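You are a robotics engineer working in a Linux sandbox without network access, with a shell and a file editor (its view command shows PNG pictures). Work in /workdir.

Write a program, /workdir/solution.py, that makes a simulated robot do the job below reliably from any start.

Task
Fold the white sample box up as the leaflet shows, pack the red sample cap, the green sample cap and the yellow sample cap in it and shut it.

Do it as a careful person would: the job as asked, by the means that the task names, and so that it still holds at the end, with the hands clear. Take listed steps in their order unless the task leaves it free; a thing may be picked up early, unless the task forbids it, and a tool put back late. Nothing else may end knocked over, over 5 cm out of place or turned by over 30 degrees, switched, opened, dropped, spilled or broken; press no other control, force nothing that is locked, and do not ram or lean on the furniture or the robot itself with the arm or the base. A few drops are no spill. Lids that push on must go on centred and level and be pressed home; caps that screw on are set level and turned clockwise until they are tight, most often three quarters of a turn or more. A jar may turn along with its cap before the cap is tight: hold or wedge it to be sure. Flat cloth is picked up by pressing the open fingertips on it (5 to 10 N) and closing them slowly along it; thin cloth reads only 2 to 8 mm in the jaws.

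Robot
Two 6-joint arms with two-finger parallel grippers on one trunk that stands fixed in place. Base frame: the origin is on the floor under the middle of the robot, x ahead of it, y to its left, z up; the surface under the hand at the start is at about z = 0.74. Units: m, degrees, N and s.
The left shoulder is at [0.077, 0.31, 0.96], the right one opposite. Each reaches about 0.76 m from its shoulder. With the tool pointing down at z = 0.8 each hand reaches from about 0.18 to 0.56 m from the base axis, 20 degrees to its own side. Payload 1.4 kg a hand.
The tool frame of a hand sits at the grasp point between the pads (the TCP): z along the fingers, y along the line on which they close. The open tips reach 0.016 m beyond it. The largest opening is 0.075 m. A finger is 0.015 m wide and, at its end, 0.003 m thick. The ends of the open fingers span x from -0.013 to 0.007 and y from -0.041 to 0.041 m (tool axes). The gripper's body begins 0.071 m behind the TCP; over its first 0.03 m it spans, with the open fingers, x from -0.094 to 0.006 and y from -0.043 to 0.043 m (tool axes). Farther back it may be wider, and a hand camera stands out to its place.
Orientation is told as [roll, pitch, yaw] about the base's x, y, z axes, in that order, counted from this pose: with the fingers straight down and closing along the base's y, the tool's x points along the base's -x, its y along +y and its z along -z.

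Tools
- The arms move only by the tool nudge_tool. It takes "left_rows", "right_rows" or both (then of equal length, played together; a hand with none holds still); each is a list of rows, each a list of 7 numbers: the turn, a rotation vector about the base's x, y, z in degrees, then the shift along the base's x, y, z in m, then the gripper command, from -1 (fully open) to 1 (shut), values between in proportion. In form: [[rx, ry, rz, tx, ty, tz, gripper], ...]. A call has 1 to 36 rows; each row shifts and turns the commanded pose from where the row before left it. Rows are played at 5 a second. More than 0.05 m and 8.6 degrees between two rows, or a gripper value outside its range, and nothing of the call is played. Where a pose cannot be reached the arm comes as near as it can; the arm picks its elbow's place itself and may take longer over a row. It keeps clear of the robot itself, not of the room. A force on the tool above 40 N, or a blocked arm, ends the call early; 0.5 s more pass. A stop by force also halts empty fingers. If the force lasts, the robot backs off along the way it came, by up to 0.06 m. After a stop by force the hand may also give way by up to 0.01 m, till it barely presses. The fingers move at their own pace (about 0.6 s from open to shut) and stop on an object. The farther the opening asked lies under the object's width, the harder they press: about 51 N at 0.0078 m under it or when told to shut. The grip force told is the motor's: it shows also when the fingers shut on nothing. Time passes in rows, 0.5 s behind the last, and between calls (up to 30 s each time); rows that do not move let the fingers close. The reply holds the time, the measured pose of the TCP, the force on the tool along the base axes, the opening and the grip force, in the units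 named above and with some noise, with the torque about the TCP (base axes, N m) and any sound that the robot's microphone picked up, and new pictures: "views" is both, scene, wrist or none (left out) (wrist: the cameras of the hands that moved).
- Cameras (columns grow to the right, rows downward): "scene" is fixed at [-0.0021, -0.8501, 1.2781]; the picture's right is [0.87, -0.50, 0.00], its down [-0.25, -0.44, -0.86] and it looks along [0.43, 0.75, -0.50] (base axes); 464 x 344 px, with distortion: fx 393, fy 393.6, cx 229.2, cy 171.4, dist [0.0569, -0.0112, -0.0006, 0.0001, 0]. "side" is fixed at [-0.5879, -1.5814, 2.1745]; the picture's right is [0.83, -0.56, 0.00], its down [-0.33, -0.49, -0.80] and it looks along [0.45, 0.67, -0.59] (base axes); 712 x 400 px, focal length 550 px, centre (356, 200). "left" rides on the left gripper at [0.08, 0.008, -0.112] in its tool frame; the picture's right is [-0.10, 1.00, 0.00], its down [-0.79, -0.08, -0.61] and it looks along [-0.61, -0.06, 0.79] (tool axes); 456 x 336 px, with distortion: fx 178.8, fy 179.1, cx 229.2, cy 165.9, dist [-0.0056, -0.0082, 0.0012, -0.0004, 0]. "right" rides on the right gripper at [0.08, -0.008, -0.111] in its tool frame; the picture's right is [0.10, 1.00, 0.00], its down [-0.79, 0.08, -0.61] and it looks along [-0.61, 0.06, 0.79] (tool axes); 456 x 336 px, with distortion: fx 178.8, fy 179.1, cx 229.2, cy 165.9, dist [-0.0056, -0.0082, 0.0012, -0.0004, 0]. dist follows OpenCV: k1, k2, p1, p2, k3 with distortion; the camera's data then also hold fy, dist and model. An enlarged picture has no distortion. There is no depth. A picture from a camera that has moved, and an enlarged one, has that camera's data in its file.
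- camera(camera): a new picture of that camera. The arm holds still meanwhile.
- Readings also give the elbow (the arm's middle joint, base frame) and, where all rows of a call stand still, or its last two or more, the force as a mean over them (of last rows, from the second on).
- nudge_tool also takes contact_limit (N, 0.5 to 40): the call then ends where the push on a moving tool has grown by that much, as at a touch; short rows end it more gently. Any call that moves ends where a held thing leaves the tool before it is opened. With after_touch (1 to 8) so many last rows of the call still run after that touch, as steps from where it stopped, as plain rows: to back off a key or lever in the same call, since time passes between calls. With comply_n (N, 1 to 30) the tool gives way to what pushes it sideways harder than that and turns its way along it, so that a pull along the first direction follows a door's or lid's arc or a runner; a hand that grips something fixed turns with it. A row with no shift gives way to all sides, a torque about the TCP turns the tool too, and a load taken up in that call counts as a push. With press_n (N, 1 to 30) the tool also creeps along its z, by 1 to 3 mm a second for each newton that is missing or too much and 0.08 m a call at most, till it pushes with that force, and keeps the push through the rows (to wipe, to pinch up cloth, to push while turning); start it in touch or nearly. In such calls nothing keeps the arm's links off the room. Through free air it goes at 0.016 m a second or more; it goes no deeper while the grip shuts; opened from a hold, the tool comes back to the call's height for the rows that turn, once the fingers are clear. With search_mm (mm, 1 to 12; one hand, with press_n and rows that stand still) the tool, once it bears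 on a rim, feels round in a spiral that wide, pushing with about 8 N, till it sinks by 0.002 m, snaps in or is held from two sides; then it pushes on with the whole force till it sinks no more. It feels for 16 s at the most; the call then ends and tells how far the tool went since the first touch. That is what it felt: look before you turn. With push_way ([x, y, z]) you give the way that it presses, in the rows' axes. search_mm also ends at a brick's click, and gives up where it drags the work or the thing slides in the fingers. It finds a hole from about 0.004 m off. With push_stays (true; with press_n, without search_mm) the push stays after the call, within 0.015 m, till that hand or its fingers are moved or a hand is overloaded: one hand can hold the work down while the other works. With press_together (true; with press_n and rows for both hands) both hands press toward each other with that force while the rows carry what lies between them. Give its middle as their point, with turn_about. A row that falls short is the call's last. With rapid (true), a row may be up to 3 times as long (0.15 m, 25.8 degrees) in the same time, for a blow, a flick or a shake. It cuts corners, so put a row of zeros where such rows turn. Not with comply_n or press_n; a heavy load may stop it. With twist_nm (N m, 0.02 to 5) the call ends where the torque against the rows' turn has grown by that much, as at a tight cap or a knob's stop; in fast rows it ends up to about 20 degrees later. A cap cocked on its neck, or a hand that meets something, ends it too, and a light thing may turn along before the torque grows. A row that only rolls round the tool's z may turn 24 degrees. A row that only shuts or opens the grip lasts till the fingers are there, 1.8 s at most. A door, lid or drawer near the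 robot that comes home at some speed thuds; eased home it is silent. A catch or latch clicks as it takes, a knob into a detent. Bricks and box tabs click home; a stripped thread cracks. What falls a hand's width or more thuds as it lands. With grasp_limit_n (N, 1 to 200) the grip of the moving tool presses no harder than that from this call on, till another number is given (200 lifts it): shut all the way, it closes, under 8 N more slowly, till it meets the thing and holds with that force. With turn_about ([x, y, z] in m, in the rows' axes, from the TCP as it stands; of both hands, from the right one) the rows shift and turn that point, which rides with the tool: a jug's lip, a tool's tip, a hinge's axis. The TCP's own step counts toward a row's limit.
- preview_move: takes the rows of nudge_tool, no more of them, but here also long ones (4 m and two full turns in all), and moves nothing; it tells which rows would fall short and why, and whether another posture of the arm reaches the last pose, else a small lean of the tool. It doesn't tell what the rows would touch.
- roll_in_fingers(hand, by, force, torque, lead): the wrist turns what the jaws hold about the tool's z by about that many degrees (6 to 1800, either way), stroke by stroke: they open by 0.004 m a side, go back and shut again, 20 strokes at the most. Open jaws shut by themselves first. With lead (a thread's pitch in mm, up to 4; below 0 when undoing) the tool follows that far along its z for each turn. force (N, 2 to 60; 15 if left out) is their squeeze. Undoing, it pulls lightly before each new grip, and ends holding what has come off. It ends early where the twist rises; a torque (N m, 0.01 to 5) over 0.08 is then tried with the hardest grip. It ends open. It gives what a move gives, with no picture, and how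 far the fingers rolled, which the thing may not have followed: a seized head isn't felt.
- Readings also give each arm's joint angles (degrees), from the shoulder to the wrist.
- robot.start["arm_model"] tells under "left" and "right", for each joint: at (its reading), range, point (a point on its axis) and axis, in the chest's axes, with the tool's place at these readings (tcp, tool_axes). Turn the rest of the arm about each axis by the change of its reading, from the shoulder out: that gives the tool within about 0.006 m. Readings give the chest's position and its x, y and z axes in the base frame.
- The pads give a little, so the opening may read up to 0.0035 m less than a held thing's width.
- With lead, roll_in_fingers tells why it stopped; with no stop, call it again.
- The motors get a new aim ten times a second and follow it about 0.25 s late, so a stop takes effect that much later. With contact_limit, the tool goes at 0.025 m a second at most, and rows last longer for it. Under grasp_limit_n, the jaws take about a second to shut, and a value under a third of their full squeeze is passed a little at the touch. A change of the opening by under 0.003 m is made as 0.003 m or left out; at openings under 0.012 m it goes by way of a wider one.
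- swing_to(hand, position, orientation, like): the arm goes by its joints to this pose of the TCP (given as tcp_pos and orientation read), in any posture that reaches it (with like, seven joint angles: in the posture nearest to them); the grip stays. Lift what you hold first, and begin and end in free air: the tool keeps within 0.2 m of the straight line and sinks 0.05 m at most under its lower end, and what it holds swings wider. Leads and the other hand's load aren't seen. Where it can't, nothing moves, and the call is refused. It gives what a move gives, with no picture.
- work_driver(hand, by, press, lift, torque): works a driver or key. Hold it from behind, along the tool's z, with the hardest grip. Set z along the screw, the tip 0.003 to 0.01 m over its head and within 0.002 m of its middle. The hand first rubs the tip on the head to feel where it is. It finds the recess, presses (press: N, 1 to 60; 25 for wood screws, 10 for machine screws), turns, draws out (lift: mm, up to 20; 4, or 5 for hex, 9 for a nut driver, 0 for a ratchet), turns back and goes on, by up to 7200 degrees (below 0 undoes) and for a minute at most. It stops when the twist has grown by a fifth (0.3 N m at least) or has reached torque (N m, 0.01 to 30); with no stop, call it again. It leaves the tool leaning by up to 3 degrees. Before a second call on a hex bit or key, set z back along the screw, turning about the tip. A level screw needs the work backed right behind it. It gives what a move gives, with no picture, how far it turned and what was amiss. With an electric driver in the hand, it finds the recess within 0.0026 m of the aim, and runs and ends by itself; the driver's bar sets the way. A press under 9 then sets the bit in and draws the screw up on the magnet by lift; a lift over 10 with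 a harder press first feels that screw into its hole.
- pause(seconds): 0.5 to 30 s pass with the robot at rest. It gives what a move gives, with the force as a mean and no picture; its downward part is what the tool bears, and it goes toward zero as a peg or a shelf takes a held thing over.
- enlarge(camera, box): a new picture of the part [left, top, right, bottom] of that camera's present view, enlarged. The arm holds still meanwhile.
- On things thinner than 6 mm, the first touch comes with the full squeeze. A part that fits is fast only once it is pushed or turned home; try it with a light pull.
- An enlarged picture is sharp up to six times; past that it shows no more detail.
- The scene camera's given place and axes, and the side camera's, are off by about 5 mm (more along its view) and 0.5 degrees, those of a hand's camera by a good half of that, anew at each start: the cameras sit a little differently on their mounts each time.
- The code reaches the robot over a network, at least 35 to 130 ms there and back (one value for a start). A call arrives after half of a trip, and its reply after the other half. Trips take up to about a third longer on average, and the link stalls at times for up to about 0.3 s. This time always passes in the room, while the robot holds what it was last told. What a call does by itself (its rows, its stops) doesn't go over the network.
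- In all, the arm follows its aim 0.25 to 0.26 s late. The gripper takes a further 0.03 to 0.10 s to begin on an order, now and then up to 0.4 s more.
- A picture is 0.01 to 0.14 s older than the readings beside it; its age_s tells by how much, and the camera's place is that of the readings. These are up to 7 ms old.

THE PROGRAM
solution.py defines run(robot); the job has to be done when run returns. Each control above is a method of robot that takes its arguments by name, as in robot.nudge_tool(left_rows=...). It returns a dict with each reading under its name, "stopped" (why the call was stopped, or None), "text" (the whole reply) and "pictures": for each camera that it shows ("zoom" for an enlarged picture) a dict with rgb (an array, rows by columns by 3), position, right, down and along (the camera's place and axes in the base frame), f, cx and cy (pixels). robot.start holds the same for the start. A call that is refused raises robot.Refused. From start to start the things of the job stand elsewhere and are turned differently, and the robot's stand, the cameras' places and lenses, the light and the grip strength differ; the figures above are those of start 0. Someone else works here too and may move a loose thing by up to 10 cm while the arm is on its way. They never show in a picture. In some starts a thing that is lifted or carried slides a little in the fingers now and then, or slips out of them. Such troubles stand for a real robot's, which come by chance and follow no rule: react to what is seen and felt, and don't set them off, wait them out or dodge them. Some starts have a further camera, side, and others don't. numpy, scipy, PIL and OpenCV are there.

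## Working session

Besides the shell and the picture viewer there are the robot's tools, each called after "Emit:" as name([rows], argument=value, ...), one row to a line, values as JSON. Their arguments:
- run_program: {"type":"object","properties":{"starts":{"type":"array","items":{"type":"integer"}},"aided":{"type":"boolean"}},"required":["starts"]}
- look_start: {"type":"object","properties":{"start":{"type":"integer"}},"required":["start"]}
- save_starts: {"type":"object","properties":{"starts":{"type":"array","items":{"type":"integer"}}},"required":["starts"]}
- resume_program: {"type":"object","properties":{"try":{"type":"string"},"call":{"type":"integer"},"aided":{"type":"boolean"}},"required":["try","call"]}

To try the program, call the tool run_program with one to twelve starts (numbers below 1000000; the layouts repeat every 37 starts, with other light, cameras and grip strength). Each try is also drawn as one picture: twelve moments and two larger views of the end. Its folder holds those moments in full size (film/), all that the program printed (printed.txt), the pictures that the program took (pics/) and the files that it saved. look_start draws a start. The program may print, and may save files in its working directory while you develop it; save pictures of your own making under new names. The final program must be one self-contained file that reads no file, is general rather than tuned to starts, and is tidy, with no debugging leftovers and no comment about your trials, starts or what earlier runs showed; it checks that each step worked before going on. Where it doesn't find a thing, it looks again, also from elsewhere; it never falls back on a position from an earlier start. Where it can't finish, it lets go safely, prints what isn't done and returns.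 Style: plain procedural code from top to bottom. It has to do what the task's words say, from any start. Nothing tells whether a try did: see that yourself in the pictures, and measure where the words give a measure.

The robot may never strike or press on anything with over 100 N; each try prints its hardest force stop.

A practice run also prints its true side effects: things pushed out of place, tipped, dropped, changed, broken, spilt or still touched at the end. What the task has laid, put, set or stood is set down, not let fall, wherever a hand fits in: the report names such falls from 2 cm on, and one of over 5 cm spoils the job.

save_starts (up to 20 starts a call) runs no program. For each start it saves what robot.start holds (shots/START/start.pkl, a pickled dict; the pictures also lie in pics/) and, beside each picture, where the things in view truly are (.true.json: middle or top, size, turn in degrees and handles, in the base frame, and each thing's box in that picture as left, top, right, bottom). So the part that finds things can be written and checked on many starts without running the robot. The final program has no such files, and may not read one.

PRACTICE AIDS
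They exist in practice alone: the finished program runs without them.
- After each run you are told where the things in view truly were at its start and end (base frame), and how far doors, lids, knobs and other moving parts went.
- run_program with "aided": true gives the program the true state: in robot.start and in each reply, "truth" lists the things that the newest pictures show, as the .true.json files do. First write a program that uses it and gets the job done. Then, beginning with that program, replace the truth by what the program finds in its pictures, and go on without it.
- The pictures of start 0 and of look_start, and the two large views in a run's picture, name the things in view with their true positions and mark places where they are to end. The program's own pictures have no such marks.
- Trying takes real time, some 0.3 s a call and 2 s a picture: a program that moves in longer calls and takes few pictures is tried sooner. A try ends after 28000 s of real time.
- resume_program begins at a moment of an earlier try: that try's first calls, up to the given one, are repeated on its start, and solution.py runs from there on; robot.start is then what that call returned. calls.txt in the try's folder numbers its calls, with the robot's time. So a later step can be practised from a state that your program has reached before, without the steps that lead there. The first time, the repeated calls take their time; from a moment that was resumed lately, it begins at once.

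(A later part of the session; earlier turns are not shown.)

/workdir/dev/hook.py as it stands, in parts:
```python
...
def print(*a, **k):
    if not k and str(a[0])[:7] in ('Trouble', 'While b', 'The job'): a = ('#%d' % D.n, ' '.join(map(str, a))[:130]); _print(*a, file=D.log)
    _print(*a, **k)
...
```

View /workdir/runs/164_start428/film.png

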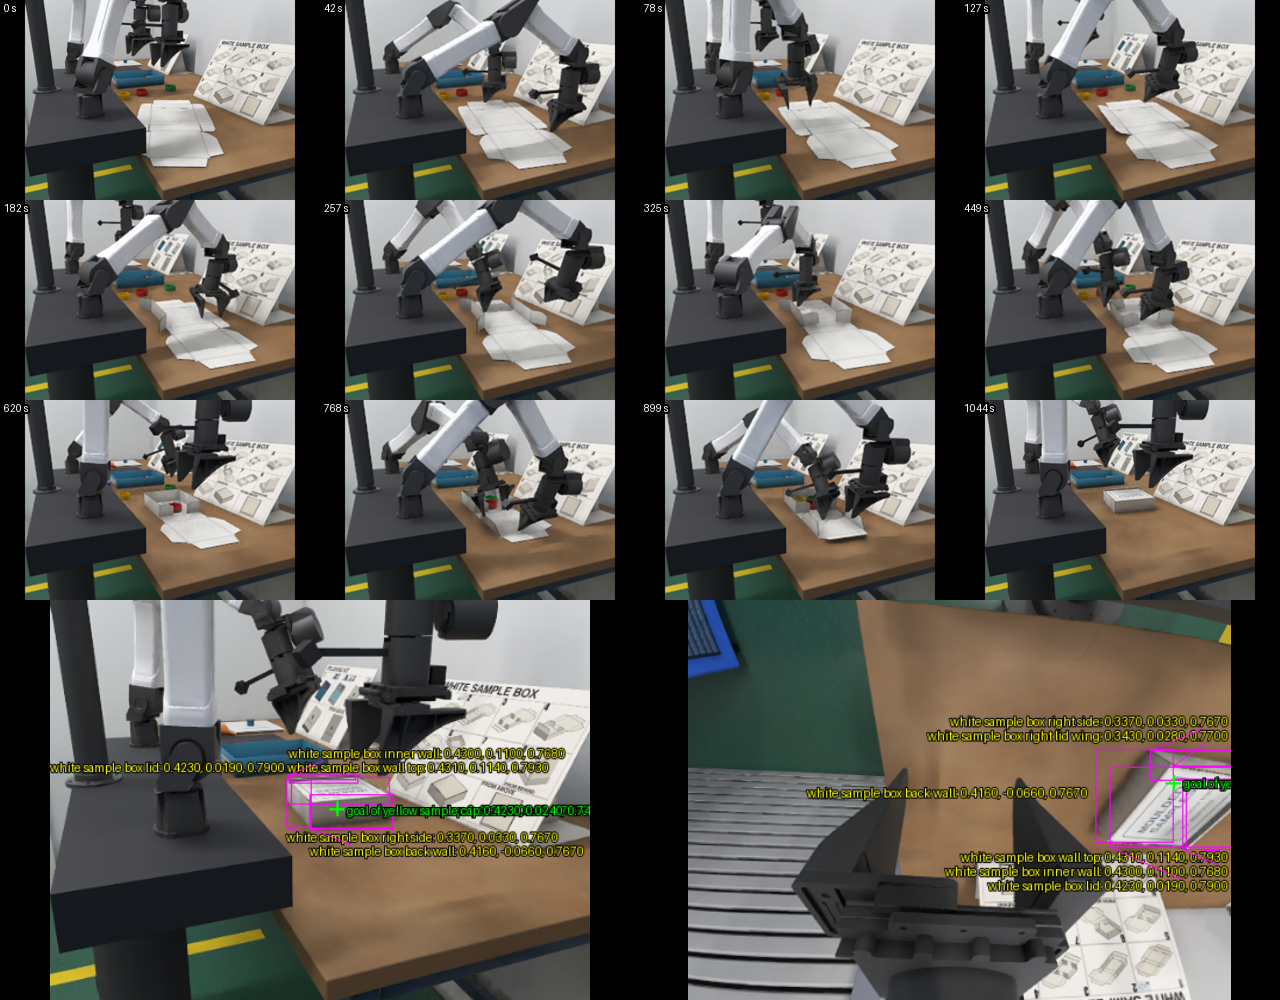

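View /workdir/pics/m.png

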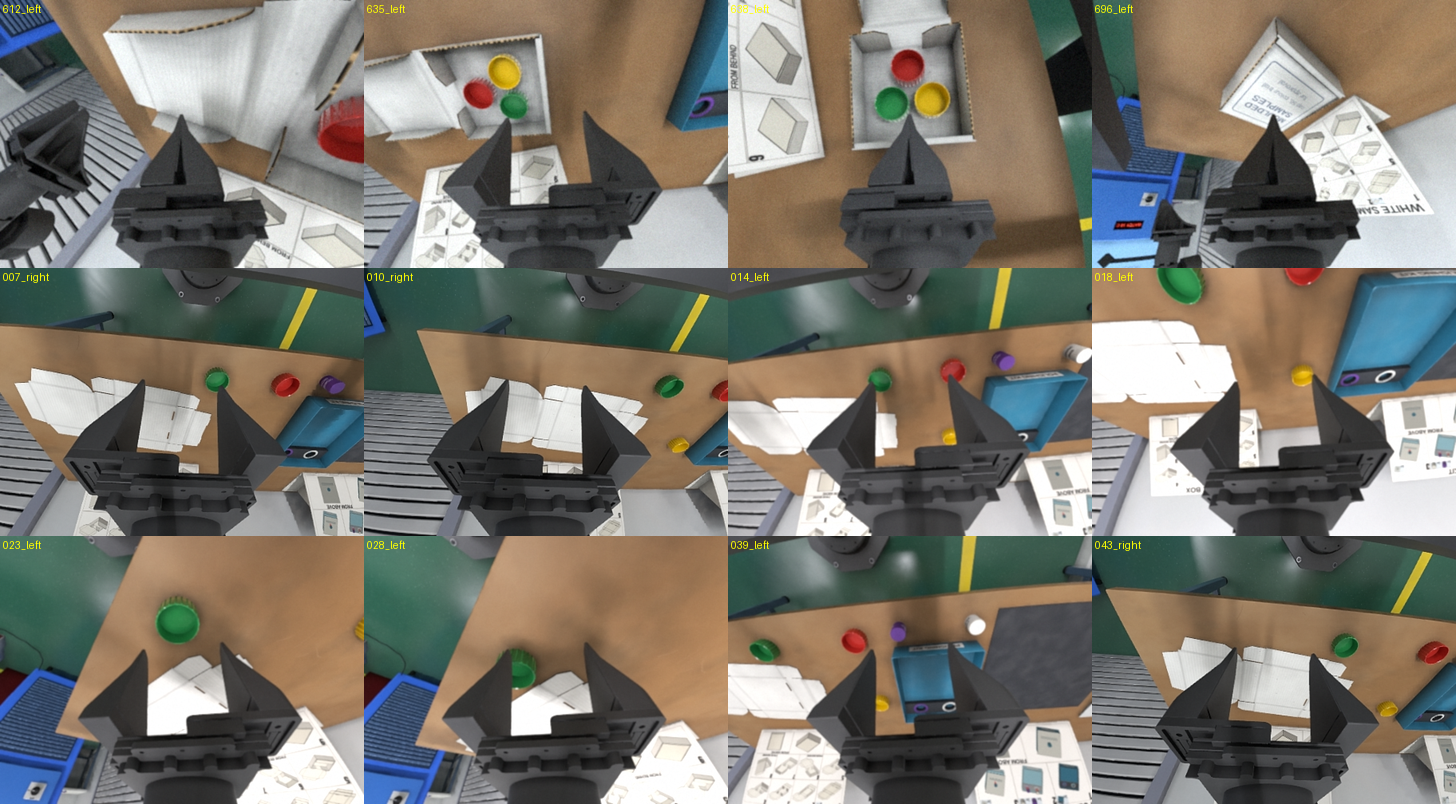

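```bash
cd /workdir && cmp solution.py /tmp/solution_164.py && echo "same as tested build"; wc -l solution.py; python3 -c "import ast;ast.parse(open('solution.py').read());print('parses')"; grep -nE "open\(|pickle|truth|imwrite|\.save\(|np\.load|json|import " solution.py | head -30
```

```text
same as tested build
2095 solution.py
parses
8:import re
9:from collections import namedtuple
10:from types import SimpleNamespace
12:import cv2
13:import numpy as np
14:from numpy.linalg import inv, norm
15:from scipy.spatial.transform import Rotation
```

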